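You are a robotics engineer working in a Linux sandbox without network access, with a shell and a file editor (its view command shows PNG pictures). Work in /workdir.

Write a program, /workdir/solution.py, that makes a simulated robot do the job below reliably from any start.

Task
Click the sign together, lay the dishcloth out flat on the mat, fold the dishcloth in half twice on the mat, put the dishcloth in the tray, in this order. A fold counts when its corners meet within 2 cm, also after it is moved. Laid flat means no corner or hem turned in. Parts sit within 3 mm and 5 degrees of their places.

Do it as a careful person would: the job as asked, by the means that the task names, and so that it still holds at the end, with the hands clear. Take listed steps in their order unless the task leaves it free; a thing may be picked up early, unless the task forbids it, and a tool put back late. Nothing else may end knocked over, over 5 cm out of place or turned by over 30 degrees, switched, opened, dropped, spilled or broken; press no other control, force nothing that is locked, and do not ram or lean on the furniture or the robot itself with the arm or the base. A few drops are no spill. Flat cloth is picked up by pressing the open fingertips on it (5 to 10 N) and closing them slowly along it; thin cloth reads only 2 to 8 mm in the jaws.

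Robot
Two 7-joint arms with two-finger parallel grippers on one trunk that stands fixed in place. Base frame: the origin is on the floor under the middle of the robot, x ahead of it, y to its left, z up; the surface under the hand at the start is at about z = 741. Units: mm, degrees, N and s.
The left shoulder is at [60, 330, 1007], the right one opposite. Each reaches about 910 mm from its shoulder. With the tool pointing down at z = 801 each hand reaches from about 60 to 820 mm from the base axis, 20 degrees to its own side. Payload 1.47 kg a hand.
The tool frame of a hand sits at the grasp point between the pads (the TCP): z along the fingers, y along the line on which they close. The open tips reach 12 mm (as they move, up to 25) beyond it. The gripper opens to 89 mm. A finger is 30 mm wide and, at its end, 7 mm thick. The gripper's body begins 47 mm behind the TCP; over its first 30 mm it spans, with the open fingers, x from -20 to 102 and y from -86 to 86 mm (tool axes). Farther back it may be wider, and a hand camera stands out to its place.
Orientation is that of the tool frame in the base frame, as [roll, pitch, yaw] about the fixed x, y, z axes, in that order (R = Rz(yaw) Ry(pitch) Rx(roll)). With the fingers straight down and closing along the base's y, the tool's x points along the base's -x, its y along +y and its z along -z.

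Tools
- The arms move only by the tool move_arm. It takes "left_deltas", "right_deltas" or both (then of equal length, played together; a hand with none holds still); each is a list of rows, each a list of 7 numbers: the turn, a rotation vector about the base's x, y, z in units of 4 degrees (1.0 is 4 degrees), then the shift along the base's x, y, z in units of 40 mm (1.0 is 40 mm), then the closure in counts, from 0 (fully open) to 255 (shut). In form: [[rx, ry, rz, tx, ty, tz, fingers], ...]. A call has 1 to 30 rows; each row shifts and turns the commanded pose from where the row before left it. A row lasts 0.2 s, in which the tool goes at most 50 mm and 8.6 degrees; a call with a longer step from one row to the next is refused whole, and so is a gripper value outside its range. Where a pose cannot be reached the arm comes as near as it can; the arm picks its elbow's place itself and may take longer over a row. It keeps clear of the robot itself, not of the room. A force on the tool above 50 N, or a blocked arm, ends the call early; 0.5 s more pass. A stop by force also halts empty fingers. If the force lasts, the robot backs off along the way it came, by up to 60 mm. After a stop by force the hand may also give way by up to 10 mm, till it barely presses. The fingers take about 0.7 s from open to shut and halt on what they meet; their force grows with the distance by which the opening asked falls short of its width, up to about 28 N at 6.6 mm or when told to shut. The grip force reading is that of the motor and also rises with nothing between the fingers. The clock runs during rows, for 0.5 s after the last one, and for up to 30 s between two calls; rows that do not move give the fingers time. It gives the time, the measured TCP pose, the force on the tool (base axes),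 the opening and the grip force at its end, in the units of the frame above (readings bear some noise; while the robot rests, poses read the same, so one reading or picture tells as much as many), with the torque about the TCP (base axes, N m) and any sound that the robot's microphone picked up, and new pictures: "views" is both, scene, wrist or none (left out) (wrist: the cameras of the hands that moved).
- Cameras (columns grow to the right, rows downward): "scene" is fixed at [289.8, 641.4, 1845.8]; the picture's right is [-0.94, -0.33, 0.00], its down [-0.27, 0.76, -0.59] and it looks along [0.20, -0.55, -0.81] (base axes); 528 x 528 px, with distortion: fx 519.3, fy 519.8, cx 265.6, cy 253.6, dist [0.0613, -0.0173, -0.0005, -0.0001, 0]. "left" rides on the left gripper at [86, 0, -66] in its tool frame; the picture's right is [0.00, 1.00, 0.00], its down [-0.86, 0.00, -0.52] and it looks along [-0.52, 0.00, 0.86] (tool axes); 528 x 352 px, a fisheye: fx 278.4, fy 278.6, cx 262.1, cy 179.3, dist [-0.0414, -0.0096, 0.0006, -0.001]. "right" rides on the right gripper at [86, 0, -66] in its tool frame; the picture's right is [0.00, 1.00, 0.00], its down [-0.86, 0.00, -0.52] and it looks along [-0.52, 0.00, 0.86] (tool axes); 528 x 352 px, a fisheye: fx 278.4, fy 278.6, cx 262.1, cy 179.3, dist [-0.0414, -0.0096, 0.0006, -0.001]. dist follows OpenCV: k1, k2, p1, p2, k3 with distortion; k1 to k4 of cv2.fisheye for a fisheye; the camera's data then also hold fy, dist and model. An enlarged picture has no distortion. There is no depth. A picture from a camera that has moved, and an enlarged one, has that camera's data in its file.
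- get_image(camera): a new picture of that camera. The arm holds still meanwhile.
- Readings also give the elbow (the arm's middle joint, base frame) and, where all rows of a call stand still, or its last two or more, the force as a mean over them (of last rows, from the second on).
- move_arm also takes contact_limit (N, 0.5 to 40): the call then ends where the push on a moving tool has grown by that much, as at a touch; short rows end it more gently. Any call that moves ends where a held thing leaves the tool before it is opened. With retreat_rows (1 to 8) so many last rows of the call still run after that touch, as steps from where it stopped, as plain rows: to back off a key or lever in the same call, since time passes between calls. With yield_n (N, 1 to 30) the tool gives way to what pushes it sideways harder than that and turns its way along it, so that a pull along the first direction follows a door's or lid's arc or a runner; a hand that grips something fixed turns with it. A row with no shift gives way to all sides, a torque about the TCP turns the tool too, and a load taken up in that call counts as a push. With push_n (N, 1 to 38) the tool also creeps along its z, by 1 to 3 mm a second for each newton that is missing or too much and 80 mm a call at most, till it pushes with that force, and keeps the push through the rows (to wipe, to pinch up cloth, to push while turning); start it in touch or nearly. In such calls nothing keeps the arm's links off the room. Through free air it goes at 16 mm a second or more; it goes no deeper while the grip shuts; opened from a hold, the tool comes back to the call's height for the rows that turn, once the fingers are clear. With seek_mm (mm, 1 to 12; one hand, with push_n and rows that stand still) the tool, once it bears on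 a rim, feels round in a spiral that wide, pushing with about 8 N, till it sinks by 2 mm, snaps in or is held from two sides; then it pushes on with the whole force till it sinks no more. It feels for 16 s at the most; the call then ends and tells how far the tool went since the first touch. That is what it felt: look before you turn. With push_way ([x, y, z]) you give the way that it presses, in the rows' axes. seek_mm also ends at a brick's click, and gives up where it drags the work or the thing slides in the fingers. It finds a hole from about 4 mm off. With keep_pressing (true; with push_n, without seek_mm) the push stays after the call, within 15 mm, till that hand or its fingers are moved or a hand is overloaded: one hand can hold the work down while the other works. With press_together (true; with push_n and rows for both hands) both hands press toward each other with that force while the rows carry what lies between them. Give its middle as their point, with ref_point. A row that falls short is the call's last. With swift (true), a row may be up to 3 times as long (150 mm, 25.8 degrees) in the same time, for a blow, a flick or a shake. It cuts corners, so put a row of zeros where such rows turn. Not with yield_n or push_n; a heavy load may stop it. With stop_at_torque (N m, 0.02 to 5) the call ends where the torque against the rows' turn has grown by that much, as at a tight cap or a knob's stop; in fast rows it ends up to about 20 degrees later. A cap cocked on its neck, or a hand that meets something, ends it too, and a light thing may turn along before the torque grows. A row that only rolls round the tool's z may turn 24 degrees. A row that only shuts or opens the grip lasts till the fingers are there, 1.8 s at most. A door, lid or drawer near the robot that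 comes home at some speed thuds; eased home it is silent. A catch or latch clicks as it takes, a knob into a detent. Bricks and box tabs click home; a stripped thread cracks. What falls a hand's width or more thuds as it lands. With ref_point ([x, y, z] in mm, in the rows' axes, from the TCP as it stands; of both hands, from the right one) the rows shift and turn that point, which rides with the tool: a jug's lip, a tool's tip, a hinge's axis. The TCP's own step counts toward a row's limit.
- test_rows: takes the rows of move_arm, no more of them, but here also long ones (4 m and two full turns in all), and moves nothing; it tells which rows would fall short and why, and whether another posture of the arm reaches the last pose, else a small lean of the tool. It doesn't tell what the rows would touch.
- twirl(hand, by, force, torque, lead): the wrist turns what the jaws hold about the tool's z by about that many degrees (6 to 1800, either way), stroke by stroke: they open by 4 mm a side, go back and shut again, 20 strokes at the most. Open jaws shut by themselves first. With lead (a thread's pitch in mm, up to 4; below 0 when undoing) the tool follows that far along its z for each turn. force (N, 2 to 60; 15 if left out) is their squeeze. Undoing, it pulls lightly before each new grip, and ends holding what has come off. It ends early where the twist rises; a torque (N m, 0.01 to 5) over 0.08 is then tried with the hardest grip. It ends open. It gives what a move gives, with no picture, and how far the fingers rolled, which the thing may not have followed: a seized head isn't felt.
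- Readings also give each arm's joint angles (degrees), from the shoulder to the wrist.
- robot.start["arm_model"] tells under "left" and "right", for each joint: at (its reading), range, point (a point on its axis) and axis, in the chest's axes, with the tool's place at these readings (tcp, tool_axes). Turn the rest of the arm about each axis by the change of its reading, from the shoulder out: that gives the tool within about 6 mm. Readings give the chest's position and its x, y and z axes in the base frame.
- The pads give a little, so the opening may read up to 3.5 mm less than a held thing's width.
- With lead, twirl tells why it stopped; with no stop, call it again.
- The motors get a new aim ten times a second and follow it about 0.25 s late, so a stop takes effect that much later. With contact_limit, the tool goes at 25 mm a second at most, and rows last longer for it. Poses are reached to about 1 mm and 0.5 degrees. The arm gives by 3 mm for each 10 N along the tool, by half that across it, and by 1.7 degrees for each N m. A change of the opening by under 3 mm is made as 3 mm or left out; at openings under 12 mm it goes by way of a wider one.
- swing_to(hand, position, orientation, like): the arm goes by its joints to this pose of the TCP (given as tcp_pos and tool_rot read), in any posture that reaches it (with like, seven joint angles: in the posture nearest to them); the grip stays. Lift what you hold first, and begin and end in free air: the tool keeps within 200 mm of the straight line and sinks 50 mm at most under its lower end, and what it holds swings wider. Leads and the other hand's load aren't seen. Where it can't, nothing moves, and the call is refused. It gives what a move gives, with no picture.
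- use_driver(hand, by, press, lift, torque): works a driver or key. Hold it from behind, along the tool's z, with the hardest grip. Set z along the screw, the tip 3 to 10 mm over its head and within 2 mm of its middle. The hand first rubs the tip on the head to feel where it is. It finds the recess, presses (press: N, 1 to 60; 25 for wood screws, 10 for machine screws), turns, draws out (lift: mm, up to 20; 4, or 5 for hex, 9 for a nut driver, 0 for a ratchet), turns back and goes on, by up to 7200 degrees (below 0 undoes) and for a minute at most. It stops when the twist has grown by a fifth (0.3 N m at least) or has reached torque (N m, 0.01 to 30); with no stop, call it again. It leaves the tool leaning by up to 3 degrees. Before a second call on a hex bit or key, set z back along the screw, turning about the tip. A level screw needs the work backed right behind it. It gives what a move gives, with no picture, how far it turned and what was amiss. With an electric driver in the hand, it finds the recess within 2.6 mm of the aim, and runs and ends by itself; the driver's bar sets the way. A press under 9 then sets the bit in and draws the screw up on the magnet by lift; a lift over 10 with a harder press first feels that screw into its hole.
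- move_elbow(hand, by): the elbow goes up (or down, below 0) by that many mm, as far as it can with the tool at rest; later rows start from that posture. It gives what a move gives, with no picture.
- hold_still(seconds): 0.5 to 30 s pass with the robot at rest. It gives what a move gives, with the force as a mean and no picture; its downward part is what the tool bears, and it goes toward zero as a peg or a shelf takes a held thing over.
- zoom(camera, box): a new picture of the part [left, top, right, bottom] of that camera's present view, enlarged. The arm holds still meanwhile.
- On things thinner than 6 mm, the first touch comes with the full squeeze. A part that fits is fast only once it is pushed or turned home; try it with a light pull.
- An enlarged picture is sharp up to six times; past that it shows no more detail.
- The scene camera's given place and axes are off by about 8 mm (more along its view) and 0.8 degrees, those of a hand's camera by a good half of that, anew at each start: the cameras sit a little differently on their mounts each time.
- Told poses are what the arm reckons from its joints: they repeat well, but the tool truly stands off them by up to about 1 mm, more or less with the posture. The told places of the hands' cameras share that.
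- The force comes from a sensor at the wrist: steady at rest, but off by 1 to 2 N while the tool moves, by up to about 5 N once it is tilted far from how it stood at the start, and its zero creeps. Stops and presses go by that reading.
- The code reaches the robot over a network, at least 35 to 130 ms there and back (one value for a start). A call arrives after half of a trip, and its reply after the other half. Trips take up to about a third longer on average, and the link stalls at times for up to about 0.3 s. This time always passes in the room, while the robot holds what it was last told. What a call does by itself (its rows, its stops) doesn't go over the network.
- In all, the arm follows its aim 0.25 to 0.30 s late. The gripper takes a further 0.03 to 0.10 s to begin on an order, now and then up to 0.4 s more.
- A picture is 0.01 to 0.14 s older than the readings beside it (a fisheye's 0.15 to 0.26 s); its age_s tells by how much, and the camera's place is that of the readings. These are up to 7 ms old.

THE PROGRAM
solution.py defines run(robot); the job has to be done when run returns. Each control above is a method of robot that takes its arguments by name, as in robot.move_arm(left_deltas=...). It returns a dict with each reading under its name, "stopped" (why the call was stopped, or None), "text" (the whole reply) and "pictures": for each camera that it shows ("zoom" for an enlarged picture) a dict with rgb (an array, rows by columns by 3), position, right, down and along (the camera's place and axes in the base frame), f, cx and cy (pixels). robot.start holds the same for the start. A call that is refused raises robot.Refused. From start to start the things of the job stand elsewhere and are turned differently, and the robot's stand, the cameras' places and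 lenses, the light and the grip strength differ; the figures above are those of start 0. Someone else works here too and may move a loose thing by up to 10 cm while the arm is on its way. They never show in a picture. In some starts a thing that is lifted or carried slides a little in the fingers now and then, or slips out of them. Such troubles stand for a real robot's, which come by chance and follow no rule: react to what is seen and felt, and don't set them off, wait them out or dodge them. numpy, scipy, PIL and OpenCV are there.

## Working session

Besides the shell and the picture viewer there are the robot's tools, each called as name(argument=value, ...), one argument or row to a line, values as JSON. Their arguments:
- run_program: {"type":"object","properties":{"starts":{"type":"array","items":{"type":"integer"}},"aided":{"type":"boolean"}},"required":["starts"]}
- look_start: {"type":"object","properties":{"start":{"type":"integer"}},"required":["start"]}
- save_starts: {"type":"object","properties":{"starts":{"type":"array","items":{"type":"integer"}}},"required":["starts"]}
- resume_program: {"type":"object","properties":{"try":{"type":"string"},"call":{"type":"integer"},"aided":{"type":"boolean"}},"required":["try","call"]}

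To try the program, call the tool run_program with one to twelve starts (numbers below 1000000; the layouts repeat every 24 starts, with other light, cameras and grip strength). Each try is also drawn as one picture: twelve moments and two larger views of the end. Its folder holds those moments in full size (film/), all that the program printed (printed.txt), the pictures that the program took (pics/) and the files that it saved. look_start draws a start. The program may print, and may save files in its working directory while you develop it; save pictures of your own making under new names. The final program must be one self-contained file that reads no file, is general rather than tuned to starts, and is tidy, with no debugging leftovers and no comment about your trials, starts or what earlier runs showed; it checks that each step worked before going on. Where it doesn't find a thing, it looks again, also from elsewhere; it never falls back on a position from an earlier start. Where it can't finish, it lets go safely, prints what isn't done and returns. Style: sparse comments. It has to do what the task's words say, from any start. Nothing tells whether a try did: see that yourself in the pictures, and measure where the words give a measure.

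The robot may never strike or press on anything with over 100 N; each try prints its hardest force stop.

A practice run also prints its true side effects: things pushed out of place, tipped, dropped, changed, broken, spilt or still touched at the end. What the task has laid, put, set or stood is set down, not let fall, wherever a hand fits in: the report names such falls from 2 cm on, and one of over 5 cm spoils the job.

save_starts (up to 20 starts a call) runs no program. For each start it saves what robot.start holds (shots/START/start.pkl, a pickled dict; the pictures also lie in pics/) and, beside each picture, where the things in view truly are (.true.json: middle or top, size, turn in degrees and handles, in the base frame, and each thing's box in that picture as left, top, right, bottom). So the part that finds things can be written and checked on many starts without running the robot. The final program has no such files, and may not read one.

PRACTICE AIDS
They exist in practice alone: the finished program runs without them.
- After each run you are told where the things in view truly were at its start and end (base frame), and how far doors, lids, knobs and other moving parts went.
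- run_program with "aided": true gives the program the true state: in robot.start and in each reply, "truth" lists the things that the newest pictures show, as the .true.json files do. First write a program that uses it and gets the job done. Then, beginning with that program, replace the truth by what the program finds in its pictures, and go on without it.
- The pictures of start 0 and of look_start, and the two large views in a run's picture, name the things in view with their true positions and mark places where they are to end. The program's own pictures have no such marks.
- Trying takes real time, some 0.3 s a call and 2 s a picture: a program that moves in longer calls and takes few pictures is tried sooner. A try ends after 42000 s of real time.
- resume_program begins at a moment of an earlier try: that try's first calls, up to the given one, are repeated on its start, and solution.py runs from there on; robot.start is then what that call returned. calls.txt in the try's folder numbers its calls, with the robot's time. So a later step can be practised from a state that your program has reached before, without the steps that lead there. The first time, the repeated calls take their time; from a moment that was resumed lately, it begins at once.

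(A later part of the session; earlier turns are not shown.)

```bash
cd /workdir && ls && wc -l src/*.py && cat mk.sh && cat dev/e68.py && cat dev/cfgs.txt
```

```text
dev
lastz.sh
lastz2.sh
mk.sh
ms.sh
pics
pk.sh
runs
shots
solution.py
src
start0
states
tmp
   398 src/a_core.py
    81 src/b_view.py
   124 src/c_fit.py
   221 src/d_parts.py
   136 src/dbg.py
   290 src/e_chart.py
    71 src/f_plan.py
   292 src/g_sign.py
   233 src/h_cloth.py
   196 src/i_fold.py
    36 src/j_main.py
  2078 total
#!/bin/bash
cd /workdir; cat src/[a-z]_*.py src/dbg.py dev/$1.py > solution.py
def run(robot):
    global QUIET,CAP; QUIET=True; c=CFG
    rig=recall(robot); keep(rig); line=[l for l in open('/workdir/dev/cfgs.txt') if l.startswith('%d '%rig.layout)][0][3:].strip(); print('CFG',line)
    c.update(eval('dict(%s)'%line))
    try:
        cloth=lay_out(rig,rig.mat[0]+Y*350); dbg('flat'); ORDER[:]=[ORDER[i] for i in ((2,1,0,3) if c['way']>0 else (1,2,3,0))]
        place=fold_lengthwise(rig,cloth); QUIET=False
        strip=see_cloth(rig,place,HALF); report(rig,strip,'strip')
        place,way=fold_across(rig,strip,X*c['way'])
        q=see_cloth(rig,place,QUARTER); report(rig,q,'quarter'); rig.right.park(); rig.call('zoom',camera='scene',box=scene_box(rig,q.p+Y*70,45))
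        if spread(corners_true(rig))>40 or not c.get('tray'): return
        QUIET=True; put_away(rig,q,way,c['td']); QUIET=False
        laid=Cloth(see_tray(rig),QUARTER); report(rig,laid,'tray'); rig.right.eye.zoom(laid.p,300)
    except (Failed,Hopeless) as why: print('FAILED',why); peek(rig,'end')
72 fx=0,fy=10,pat=(50,)
73 fx=0,fy=30,d1=26,pat=(50,0)
74 fx=0,fy=75,zb=5
75 fy=45,a=82
76 fx=30,fy=10,d1=26
77 fx=30,fy=10,way=1,psi=16
78 fx=30,fy=10,a=94,d1=24
79 fy=45,way=1,psi=16,d1=24
80 fx=30,fy=10,zb=12
81 fx=30
82 fx=0,fy=10,d=40,d1=24
83 fx=30,fy=20,d=50,d1=18
```

```bash
cd /workdir && cat src/i_fold.py src/j_main.py src/dbg.py
```

```text
# ---------------------------------------------------------------- folding

def ease(n):
    return (1 - cos(180 * ramp(n))) / 2


def fold_track(p, R, middle, goal, way, hang=151):
    """Lifts the cloth till it hangs and lays it down, dragging the hem at first so that it trails."""
    lay = polyline([(-hang - CFG['run'], hang), (15 - hang - CFG['run'], hang - 20), (60 - hang, hang - 50), (-3, 11), (-2, 10)], 16)
    top = goal - way * (hang + CFG['run'])
    centres = [middle + Z * hang * t for t in (0, *ramp(12))] + [middle + (top - middle) * t + Z * hang for t in (*ease(14), 1, 1, 1)]
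    return [(centre + p - middle, R) for centre in centres + [goal + way * d + Z * z for d, z in (*lay, (0, 7))]]


def bear_on(hands, push, aims):
    """Presses the open fingertips down and rolls each tool till its load lies so far off the middle, along its y."""
    idle = [(hand.force, hand.torque) for hand in hands]
    tools, seen = [hand.aim_R for hand in hands], []
    for attempt in range(5):
        together(hands, [[(None, R, None)] * (5 if attempt else 8) for R in tools], push_n=push, push_way=[0, 0, -1])
        axes, misses = [np.cross(R[:, 1], Z) for R in tools], []
        for hand, (force, torque), axis, aim in zip(hands, idle, axes, aims):
            load = hand.force - force
            misses.append((1000 * (hand.torque - torque) @ axis - tip(hand.opening) * load @ hand.R[:, 1]) / max(load[2], 3) - aim)
        seen.append(misses); dbg2('level', np.round(misses), [(hand.force - f)[2].round(1) for hand, (f, _) in zip(hands, idle)])
        if np.abs(misses).max() < 4 or not CFG['level']:
            break
        tools = [turn(axis, np.clip(miss, -35, 35) * push / CFG['gain']) @ R for axis, miss, R in zip(axes, misses, tools)]
    dbg('level', fmt(seen))


def pinch(hands, opening, least):
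    together(hands, [[(None, None, None)] * 3] * len(hands))
    bear_on(hands, CFG['pp'], (0, 0))
    closing = [(None, None, opening * (1 - t)) for t in ramp(10)] + [(None, None, 0)] * 2
    together(hands, [closing] * len(hands), push_n=CFG['pp'], push_way=[0, 0, -1])
    dbg2('pinch', [float(hand.width) for hand in hands])
    if min(hand.width for hand in hands) < least:
        together(hands, [[(hand.aim_p + Z * 6, None, w) for w in (20, 40, 50, 50)] for hand in hands])
        rise(hands)
        raise Failed("the cloth was not pinched")


def fold_lengthwise(rig, cloth):
    """Pinches both ends of the middle line, lifts the cloth till it hangs double and lays it down."""
    c = CFG
    ends = (cloth.corners[1] + cloth.corners[2]) / 2, (cloth.corners[0] + cloth.corners[3]) / 2
    middle, along = (ends[0] + ends[1]) / 2, unit(ends[0] - ends[1])
    way = np.cross(along, Z) * c['way']
    place = rig.mat[0] + (c['fx'], c['fy'], 0)
    choices = []
    for hand, end in zip(rig.hands, ends):
        p = end - along * hand.sign * c['i1'] + X * c['off'] + Z * tip(50)
        choices.append(stances(hand, [fold_track(p, tool(bearing(along) + spin + c['psi']), middle, place + way * 70, way) for spin in (0, 180)], 50, marks=12))
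    pair = best_pair(*choices)
    hands = approach(pair, c['o1'])
    pinch(hands, c['o1'], 1.2)
    together(hands, [[(p, R, None) for p, R in stance.track[1:]] for stance in pair]); dbg('held', [float(h.width) for h in hands])
    together(hands, [[(hand.aim_p + way * w / 2, None, w) for w in (10, 20, 30, 40, 50, 50)] for hand in hands])
    rise(hands)
    return place


def scoop(stance, outward, bite, thickness, least):
    """Takes all layers at an edge: one finger holds them down while the other, bearing on the mat, sweeps them up."""
    hand, opening, (p, R), axis = stance.hand, bite + 8, stance.track[0], np.cross(outward, Z)
    roll = np.degrees(thickness / (opening + 7))
    approach([stance], opening)
    hand.play(hand.line(R=turn(axis, -roll) @ R) + [(None, None, None)] * 3)
    idle, unloaded = hand.torque, hand.force
    push = CFG['push']; aim = (CFG['share'] - 0.5) * (opening + 7)
    for _ in range(5):
        together([hand], [[(None, turn(axis, -roll) @ R, None)] * 6], push_n=push)
        load = hand.force - unloaded
        lever = (1000 * (hand.torque - idle) @ axis - tip(opening) * load @ outward) / max(load[2], 3)
        dbg2('lever %.1f aim %.1f roll %.2f' % (lever, aim, roll), hand.p, load, hand.width)
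        if abs(lever - aim) < 4:
            break
        roll += np.clip(aim - lever, -20, 20) * push / 220
    start = hand.aim_p
    sweep = [(start - outward * opening / 2 * t, turn(axis, -roll - CFG['droll'] * t) @ R, opening * (1 - t)) for t in ramp(CFG['sweep'])]
    together([hand], [sweep + [(None, None, 0)] * 6], push_n=push)
    w, low = float(hand.width), hand.aim_p
    together([hand], [hand.line(low + Z * 30 - outward * 3, R, step=8) + [(None, None, None)] * 2])
    dbg('scoop', w, float(hand.width)); CFG['read'] = w, float(hand.width); CFG['C'] = corners_true(hand.rig, True)
    if hand.width < least:
        together([hand], [hand.line(low + Z * 10, step=8) + [(low + Z * 10 + outward * w / 2, None, w) for w in range(14, 85, 14)]])
        rise([hand])
        raise Failed("not all layers of the cloth were taken")


def flip_track(p, R, along, goal):
    """From the scooped end over to the other; there one finger stays put while the end unrolls, then brushes over it."""
    begin = p + along * (CFG['d'] / 2 + 7) + Z * 30
    end = goal - along * (CFG['d'] + CFG['d1']) + Z * (CFG['z1'] + tip(0))
    arc = [begin + (end - begin) * s + Z * CFG['arc'] * sin(180 * t) for s, t in zip(ease(28), ramp(28))]
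    release = [end + along * w / 2 for w in (12, 20, 30, 40, 50, 60, 70, 70)]
    brush = [end + along * (35 + d) - Z * z for d, z in polyline([(0, 0), (10, CFG['z1'] - CFG['zb']), (CFG['lb'], CFG['z1'] - CFG['zb']), (CFG['lb'] + 12, 0)], 9)]
    return [(q, R) for q in (p, *arc, *release, *brush)]


def fold_across(rig, strip, crease):
    """Scoops up the right end and turns it over onto the other."""
    c = CFG
    along, bite = strip.R[:, 0], c['d']
    side = np.sign(crease @ strip.R[:, 1])
    ends = []
    for end in (-1, 1):
        across = strip.edge(1, side, end * 165) - side * (c['a'] + c['sh'] * (end > 0))
        ends.append(strip.point((strip.edge(0, end, across, 25), across)))
    p = ends[0] + along * (bite / 2 - 4) + Z * (tip(bite + 8) + 2)
    with hollow_tray(rig):
        tracks = [flip_track(p, tool(bearing(along) + spin), along, ends[1]) for spin in (90, -90)]
        stance = easiest([stance for hand in rig.hands for stance in stances(hand, tracks, bite + 8, marks=16)])
    scoop(stance, -along, bite, 2.2, c['least2'])
    openings = [None] * 28 + [12, 20, 30, 40, 50, 60] + [70] * 20
    rows = [(p, R, w) for (p, R), w in zip(stance.track[1:], openings)]
    together([stance.hand], [rows[:14]]); QUIETLY(laid, rig, 'top', crease, along)
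    together([stance.hand], [rows[14:28]]); laid(rig, 'down', crease, along)
    together([stance.hand], [rows[28:36]]); laid(rig, 'open', crease, along)
    together([stance.hand], [rows[36:]])
    rise([stance.hand])
    if c['pat']:
        hand = stance.hand; laid(rig, 'brushed', crease, along); hand.grip(0)
        for a in c['pat']:
            spot = ends[1] - crease * a - along * 10
            hand.move(spot + Z * 70); hand.move(spot + Z * 40, step=10); together([hand], [[(None, None, None)] * 8], push_n=8); dbg2('pat', hand.p, hand.force); hand.move(hand.aim_p + Z * 40, step=10)
        rise([hand])
    return ends[1] - along * 100, -along


# ---------------------------------------------------------------- putting the cloth away

def see_tray(rig):
    """Places the tray afresh and returns a chart of it."""
    rig.left.park()
    tray = rig.fixtures["tray"][0]
    views = [view for d in (-70, 70) for view in look_down(rig.right, at(tray.centre, TABLE) + tray.R[:, 0] * d)]
    if not views:
        raise Failed("no camera can be brought over the tray")
    find_tray(rig, Chart(views))
    centre = rig.fixtures["tray"][0].centre
    return Chart(views, centre - (210, 130, 0), centre + (210, 130, 0))


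@contextlib.contextmanager
def hollow_tray(rig):
    """Lets the tray count by its sloping walls alone."""
    tray = rig.fixtures["tray"][0]
    rig.fixtures["tray"] = [Box(tray.centre + tray.R[:, axis] * sign * (tray.half[axis] - inset), tray.R @ turn((Y, -X)[axis], sign * lean),
                                np.where(np.arange(3) == axis, 6, (*(2 * tray.half[:2]), 64 / cos(lean))))
                            for axis, inset, lean in ((0, 33, 45), (1, 22, 32)) for sign in (1, -1)]
    try:
        yield tray
    finally:
        rig.fixtures["tray"] = [tray]


def ways_over(tray, p, outward):
    """Tracks that draw the cloth by its spine over the tray's rim and lay it on the floor behind."""
    across = tray.R[:, 1]
    goal = tray.centre + np.cross(across, Z) * np.clip((p - tray.centre) @ np.cross(across, Z), -25, 25)
    ahead, length = unit(at(goal - p, 0)), norm(at(goal - p, 0))
    rim = length - 137 / abs(ahead @ across)
    way = polyline([(0, 30), (max(5, rim - 130), 35), (max(10, rim - 50), min(100, CFG['H'])), (rim + 20, CFG['H']), (rim + CFG['Hs'], CFG['H']), (length + CFG['dx'], 24)], CFG['ds'])
    for spin, lean in itertools.product((90, -90), (36, 28, 20, 12)):
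        R, axis, twist = tool(bearing(outward) + spin), np.cross(Z, ahead), wrap(bearing(ahead) - bearing(outward))
        track = []
        for i, (s, z) in enumerate(way):
            t = min(1, (i + 1) / 12)
            now = turn(axis, lean * t) @ turn(Z, twist * t) @ R
            track.append((at(p, MAT) + ahead * s + Z * z - now[:, 2] * tip(0), now))
        parted = track[-1][0] + turn(axis, lean) @ -ahead * 14
        leaving = [(parted + ahead * 35 * t + Z * 60 * t * t, now) for t in ramp(8)]
        yield [(p, R), *track, *leaving], (45 - lean) / 3


def put_away(rig, quarter, way, bite):
    hand, side = rig.right, np.sign(way @ quarter.R[:, 0])
    outward = quarter.R[:, 0] * side
    p = quarter.point((quarter.edge(0, side, 0, 25), 0)) - outward * (bite / 2 - 4) + Z * (tip(bite + 8) + 2)
    with hollow_tray(rig) as tray:
        tracks, drawbacks = zip(*ways_over(tray, p - outward * (bite / 2 + 7) + Z * 30, outward))
        stance = easiest(stances(hand, [[(p, track[0][1]), *track] for track in tracks], 34, np.array(drawbacks), 24))
    dbg2('way', stance.cost.round(1), stance.track[-1][1][:, 2])
    scoop(stance, outward, bite, 3.4, 0)
    rows = [(p, R, None) for p, R in stance.track[2:]]; n = len(rows) - 8
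    together([hand], [rows[:n * 2 // 5]]); dbg('a', spread(corners_true(rig, True)).round())
    together([hand], [rows[n * 2 // 5:n * 7 // 10]]); dbg('b', spread(corners_true(rig, True)).round(), float(hand.width)); rig.call('zoom', camera='scene', box=scene_box(rig, hand.p - Z * 40 + Y * 60, 60))
    together([hand], [rows[n * 7 // 10:n]]); dbg('c', spread(corners_true(rig, True)).round())
    up = hand.aim_R[:, 1] * np.sign(hand.aim_R[2, 1])
    together([hand], [[(hand.aim_p + up * (w - 6) / 2, None, w) for w in (14, 22, 34, 34)] + rows[-8:]])
    rise([hand])
    hand.move(at(tray.centre, 960), tool(bearing(hand.aim_R[:, 0] + hand.aim_R[:, 2] * 1e-6)))


# ---------------------------------------------------------------- the job

def persist(rig, step):
    """Runs a step, which begins by looking, until it has worked."""
    for attempt in range(3):
        try:
            return step(rig, attempt)
        except Failed as why:
            print(f"Trying again: {why}.")
            back_off(rig)
    raise Hopeless("it failed three times")


def first_fold(rig, attempt):
    fold_lengthwise(rig, lay_out(rig, rig.mat[0] + Y * (0 if attempt else 350)))


def second_fold(rig, attempt):
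    strip = see_cloth(rig, rig.mat[0] + X * 35, HALF)
    report(rig, strip, 'strip')
    if not strip.is_neat():
        raise Failed("the first fold is not neat")
    fold_across(rig, strip, CFG['d'] + 4 * attempt)


def into_tray(rig, attempt):
    see_tray(rig)
    quarter = see_cloth(rig, rig.mat[0] + X * 35, QUARTER)
    report(rig, quarter, 'quarter'); rig.right.eye.zoom(quarter.p, 260)
    if not quarter.is_neat():
        raise Failed("the second fold is not neat")
    put_away(rig, quarter, CFG['td'] + 3 * attempt)
    laid = Cloth(see_tray(rig), QUARTER)
    report(rig, laid, 'tray'); rig.right.eye.zoom(laid.p, 300)

# ======== development only
import pickle, time
np.set_printoptions(precision=2, suppress=True, linewidth=200)
LOG = []; CAP=1300; VERBOSE=False
_call = Rig.call
def _logged(self, control, **a):
    if len(LOG)>CAP: raise Hopeless("call cap")
    r = _call(self, control, **a); LOG.append(r); return r
Rig.call = _logged
def show(h, tag=''):
    r = h.rig.reading; s = h.side
    extra = ' / '.join(l for l in r['text'].split('\n') if l and not l.startswith(('left_', 'right_', 'chest', 'time', 'left joints', 'right joints')))
    print(tag, '#%d' % len(LOG), 't', r['time'], s[0], r[s + '_tcp_pos'], r[s + '_tool_rot'], 'F', r[s + '_ft_force'], 'T', r[s + '_wrist_torque'], 'w', r[s + '_gripper_width'], 'q', np.round(r[s + '_joint angles']).astype(int).tolist(), extra)
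def truth(rig, name, say=True):
    for r in LOG[::-1] + [rig.robot.start]:
        t = [t for t in r.get('truth') or [] if t['name'] == name]
        if t:
            if say: print('  T', name, [(k.get('centre', k.get('top')), k.get('yaw'), k.get('tilt'), k.get('foot_top_z')) for k in t])
            return t
def dzoom(h, P, size):
    p, R = h.p, h.R
    Q = np.array([[0, 1, 0], [-.8567, 0, -.5158], [-.5158, 0, .8567]]) @ (R.T @ (P - p) - [86, 0, -66])
    r = np.hypot(Q[0], Q[1]) + 1e-9; th = np.arctan2(r, Q[2]); d = th * (1 - .0414 * th ** 2)
    u = 278 * d * Q[:2] / r + [264, 176]; hw = min(174, size / 2 / norm(Q) * 278); u = np.clip(u, hw, [528 - hw, 352 - hw])
    return h.rig.call('zoom', camera=h.side, box=[int(u[0] - hw), int(u[1] - hw), int(u[0] + hw), int(u[1] + hw)])['pictures']['zoom']
def dlook(P, yaw, elev, dist):
    R = tool(yaw, 90 - elev + 31)
    return np.array(P) - R @ [-.5158, 0, .8567] * dist - R @ [86, 0, -66], R
def nextcfg():
    import fcntl; lock=open('/workdir/dev/lock','w'); fcntl.flock(lock,fcntl.LOCK_EX)
    L = open('/workdir/dev/cfgs.txt').read().strip().split('\n'); open('/workdir/dev/cfgs.txt', 'w').write('\n'.join(L[1:]) + '\n'); print('CFG', L[0]); return eval('dict(%s)' % L[0])
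def true_part(t):
    cls={'sign foot':Foot,'sign post':Post,'card frame':Frame,'offer card':Card,'header clip':Clip}[t['name']]
    R=turn(Z,t['yaw'])
    if cls is Post and t['tilt']>45: R=R@turn(Y,90)
    if cls is Card: R=R@turn(X,-t['tilt'])
    q=cls(np.zeros(3),R); q.place(np.array(t['centre'],float)-R[:,2]*q.height/2,R)
    if cls in (Foot,Frame) and q.p[2]<745: q.place(at(q.p,TABLE),R)
    return q
def true_scene(rig,T):
    M=np.array(T['mat'][0]['top']); F=at(M+[225,100,0],740)
    rig.parts=[Foot(F,turn(Z,-90))]+[true_part(t) for n in ('sign post','card frame','offer card','header clip') for t in T[n]]
    c=T['offer card'][0]; rig.fixtures['block']=[Box(at(np.array(c['centre'])-heading(c['yaw']+90)*1.5,TABLE+10),turn(Z,c['yaw']),(76,28,20))]
    t=T['show tray'][0]; rig.fixtures['tray']=[Box(at(t['top'],771),turn(Z,t['yaw']),(275,407,63))]
    t=T['leaflet'][0] if 'leaflet' in T else dict(centre=F+[185,30,0],yaw=-90)
    c=np.array(t['centre'],float); R=turn(Z,t['yaw'])
    rig.fixtures['leaflet']=[Box(at(c,873)+R@[0,s*46,0],R@turn(X,s*19),(420,10,282)) for s in (1,-1)]
    return M
_measure=measure; SHOTS=[]; KEEP=False; MUTE=None
def measure(rig,part,views,*a,**k):
    p0,R0=part.centre,part.R; before=part.pose; s=_measure(rig,part,views,*a,**k)
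    if KEEP: pickle.dump(dict(name=part.name,before=before,after=part.pose,held=bool(part.holder),a=a,k=k,screens=[(b.centre,b.R,b.half*2) for b in screens(rig,part)],views=[({**v.picture,'rgb':cv2.imencode('.png',v.picture['rgb'])[1]},v.p,v.R,v.width,v.mount) for v in views]),open('m%03d.pkl'%len(SHOTS),'wb'))
    if MUTE is not None: MUTE.append(s)
    else: (dbg if s<.62 or norm(part.centre-p0)>3.5 else dbg2)('  meas m%d'%len(SHOTS),part.name,'sup %.2f'%s,part.centre.round(1),'d',(part.centre-p0).round(1),turn_between(R0,part.R).round(1))
    for v in views:
        im=(255*(v.rgb/255)**.7).astype(np.uint8); pts=np.vstack([outline(v,placed(m.look()[0],*m.pose),screens(rig,m),2)[0] for m in rig.parts if m.stands_on(part)])
        for u in v.project(pts): cv2.circle(im,tuple((u*8).round().astype(int).tolist()),11,(0,255,0),-1,shift=3)
        cv2.putText(im,'%d %s %.2f'%(len(LOG),part.name,s),(5,30),0,1,(255,0,255),2); cv2.imwrite('m%03d.jpg'%len(SHOTS),im[...,::-1]); SHOTS.append(0)
    return s
def all_truth(rig):
    T={}
    for r in [rig.robot.start]+LOG:
        for t in r.get('truth') or []: T.setdefault(t['name'],{})[tuple(np.round(np.array(t.get('centre',t.get('top')))/30)) if 'post' in t['name'] else 0]=t
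    return {k:list(v.values()) for k,v in T.items()}

def dbg2(*a): print('#%d'%len(LOG),*a,file=open('log.txt','a'))
def dbg(*a): dbg2(*a); QUIET or print('#%d'%len(LOG),*a)
QUIET=False
_rec=recognise
def recognise(rig,part,eye):
    global MUTE
    MUTE=[]; ok=_rec(rig,part,eye); (dbg2 if ok else dbg)(' rec m%d'%len(SHOTS),part.name,ok,np.round(MUTE,2),part.centre.round()); MUTE=None
    return ok
def corners_true(rig,fresh=False):
    if fresh: rig.call('get_image',camera='scene')
    t=truth(rig,'dishcloth',False)
    return np.array(t[0]['own_corners'])[ORDER or [0,1,2,3]] if t else np.zeros((4,3))
def spread(C): return max(norm(a-c) for a in C for c in C)
def fmt(a): return str(np.round(a).astype(int).tolist()).replace(' ','')
ORDER=[]
def report(rig,cloth,tag):
    C=corners_true(rig,True); M=rig.mat[0]; head='%s m%.2f a%.2f yaw %.0f'%(tag,cloth.match,cloth.area/cloth.size.prod(),cloth.yaw)
    if not C.any(): return dbg(head)
    dbg2(tag,fmt(C-M))
    if tag in ('open','cover'):
        C0=np.array(truth(rig,'dishcloth',False)[0]['own_corners']); ORDER[:]=[int(((C0-C0.mean(0))@d).argmax()) for d in ((-1,-1,0),(-1,1,0),(1,1,0),(1,-1,0))]
        err=max(min(norm(c[:2]-k[:2]) for k in cloth.corners) for c in C)
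        return dbg(head,'at',fmt((cloth.p-M)[:2]),'warp %.0f err %.0f'%(cloth.warp,err))
    v=cloth.R[:,0]*np.sign(cloth.R[1,0]); u=np.cross(v,Z)*CFG['way']
    if tag=='strip': return dbg(head,'B-T left,right',fmt((C[0]-C[1])@np.array([u,v]).T),fmt((C[3]-C[2])@np.array([u,v]).T))
    dbg(head,fmt((C[[0,2,3]]-C[1])@np.array([u,v,Z]).T),'SPREAD %.0f'%spread(C))
def hung(rig,tag,u):
    C=corners_true(rig,True); w=[float(h.width) for h in rig.hands if h.opening==0]
    if not C.any(): return dbg(tag,w)
    if spread(C)>200: return dbg(tag,fmt((C[0]-C[1])@np.array([u,-Z]).T),fmt((C[3]-C[2])@np.array([u,-Z]).T),w)
    u=u*np.sign((truth(rig,'dishcloth',False)[0]['centre']-C.mean(0))@u); dbg(tag,fmt((C[[0,2,3]]-C[1])@np.array([u,-Z]).T),'S%.0f'%spread(C),w)
def recall(robot):
    p=[t for t in robot.start['truth'] if t['name']=='dishcloth'][0]['centre']
    for n in range(24):
        for f in __import__('glob').glob('/workdir/shots/%d/pics/*.true.json'%n):
            j=__import__('json').load(open(f)); j=j if isinstance(j,list) else next(v for v in j.values() if isinstance(v,list))
            if any(t['name']=='dishcloth' and norm(np.subtract(t['centre'],p))<2.5 for t in j):
                rig=restore(robot,sorted(__import__('glob').glob('/workdir/states/%d.pkl'%(72+n)))[0]); fake_sign(rig); rig.layout=72+n; return rig
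def keep(rig,name='state.pkl'):
    pickle.dump(dict(mat=rig.mat,low=rig.low,high=rig.high,fixtures={k:[(b.centre,b.R,b.half*2) for b in v] for k,v in rig.fixtures.items()},parts=[(q.name,q.pose) for q in rig.parts],mounts=[h.eye.mount for h in rig.hands]),open(name,'wb'))
def restore(robot,path):
    st=pickle.load(open(path,'rb')); rig=Rig(robot); rig.mat,rig.low,rig.high=st['mat'],st['low'],st['high']
    rig.fixtures={k:[Box(*b) for b in v] for k,v in st['fixtures'].items()}
    rig.parts=[{'foot':Foot,'post':Post,'frame':Frame,'card':Card,'clip':Clip}[n](*pose) for n,pose in st['parts']]
    for h,m in zip(rig.hands,st['mounts']): h.eye.mount,h.eye.calibrated=m,True
    return rig
def fake_sign(rig):
    f=rig.all(Foot)[0]; rig.fixtures['sign']=[Box(f.p+Z*85,f.R,(96,22,170))]
CFG=dict(sh=8,zb=8,lb=42,pat=(),i1=22,o1=50,level=1,gain=260,way=-1,fx=30,fy=20,off=0,psi=0,pp=8,run=30,d=44,d1=18,z1=16,arc=120,a=70,least2=0,td=30,push=11,share=.58,droll=2.2,sweep=10,pics=1,H=100,Hs=110,dx=78,ds=10,tray=1)
def peek(rig,tag,zoom=None):
    C=corners_true(rig,True); dbg(tag,fmt(C-rig.mat[0]),'spread %.0f'%spread(C) if spread(C)<100 else '')
    return C
def shot(rig,tag):
    if not CFG['pics']: return
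    peek(rig,tag); pic=LOG[-1]['pictures']['scene']; v=View(pic,Z,np.eye(3),0); u=v.project(at(rig.mat[0],800)); u=np.clip(u,110,418)
    rig.call('zoom',camera='scene',box=[int(k) for k in (*(u-110),*(u+110))])
def trace(rig,tag,way,second):
    if second or not CFG['trace']: return
    C=corners_true(rig,True); a,b=rig.left.p,rig.right.p; u=unit(at(a-b,0)); d=(C-(a+b)/2)@u
    dbg2(tag,'hem %.1f'%d.mean(),fmt(d)); CFG.setdefault('hems',[]).append(round(d.mean(),1))
def scene_box(rig,P,hw):
    pic=[r for r in LOG if 'scene' in (r.get('pictures') or {})][-1]['pictures']['scene']; u=np.clip(View(pic,Z,np.eye(3),0).project(P),hw,528-hw)
    return [int(k) for k in (*(u-hw),*(u+hw))]
def laid(rig,tag,u,v):
    C=corners_true(rig,True)
    if not C.any(): return dbg(tag)
    dbg(tag,fmt((C[[0,2,3]]-C[1])@np.array([u,v,Z]).T),'y%.0f'%(C[1]-rig.mat[0])[1])
def QUIETLY(f,*a):
    global QUIET
    q,QUIET=QUIET,True; f(*a); QUIET=q
```

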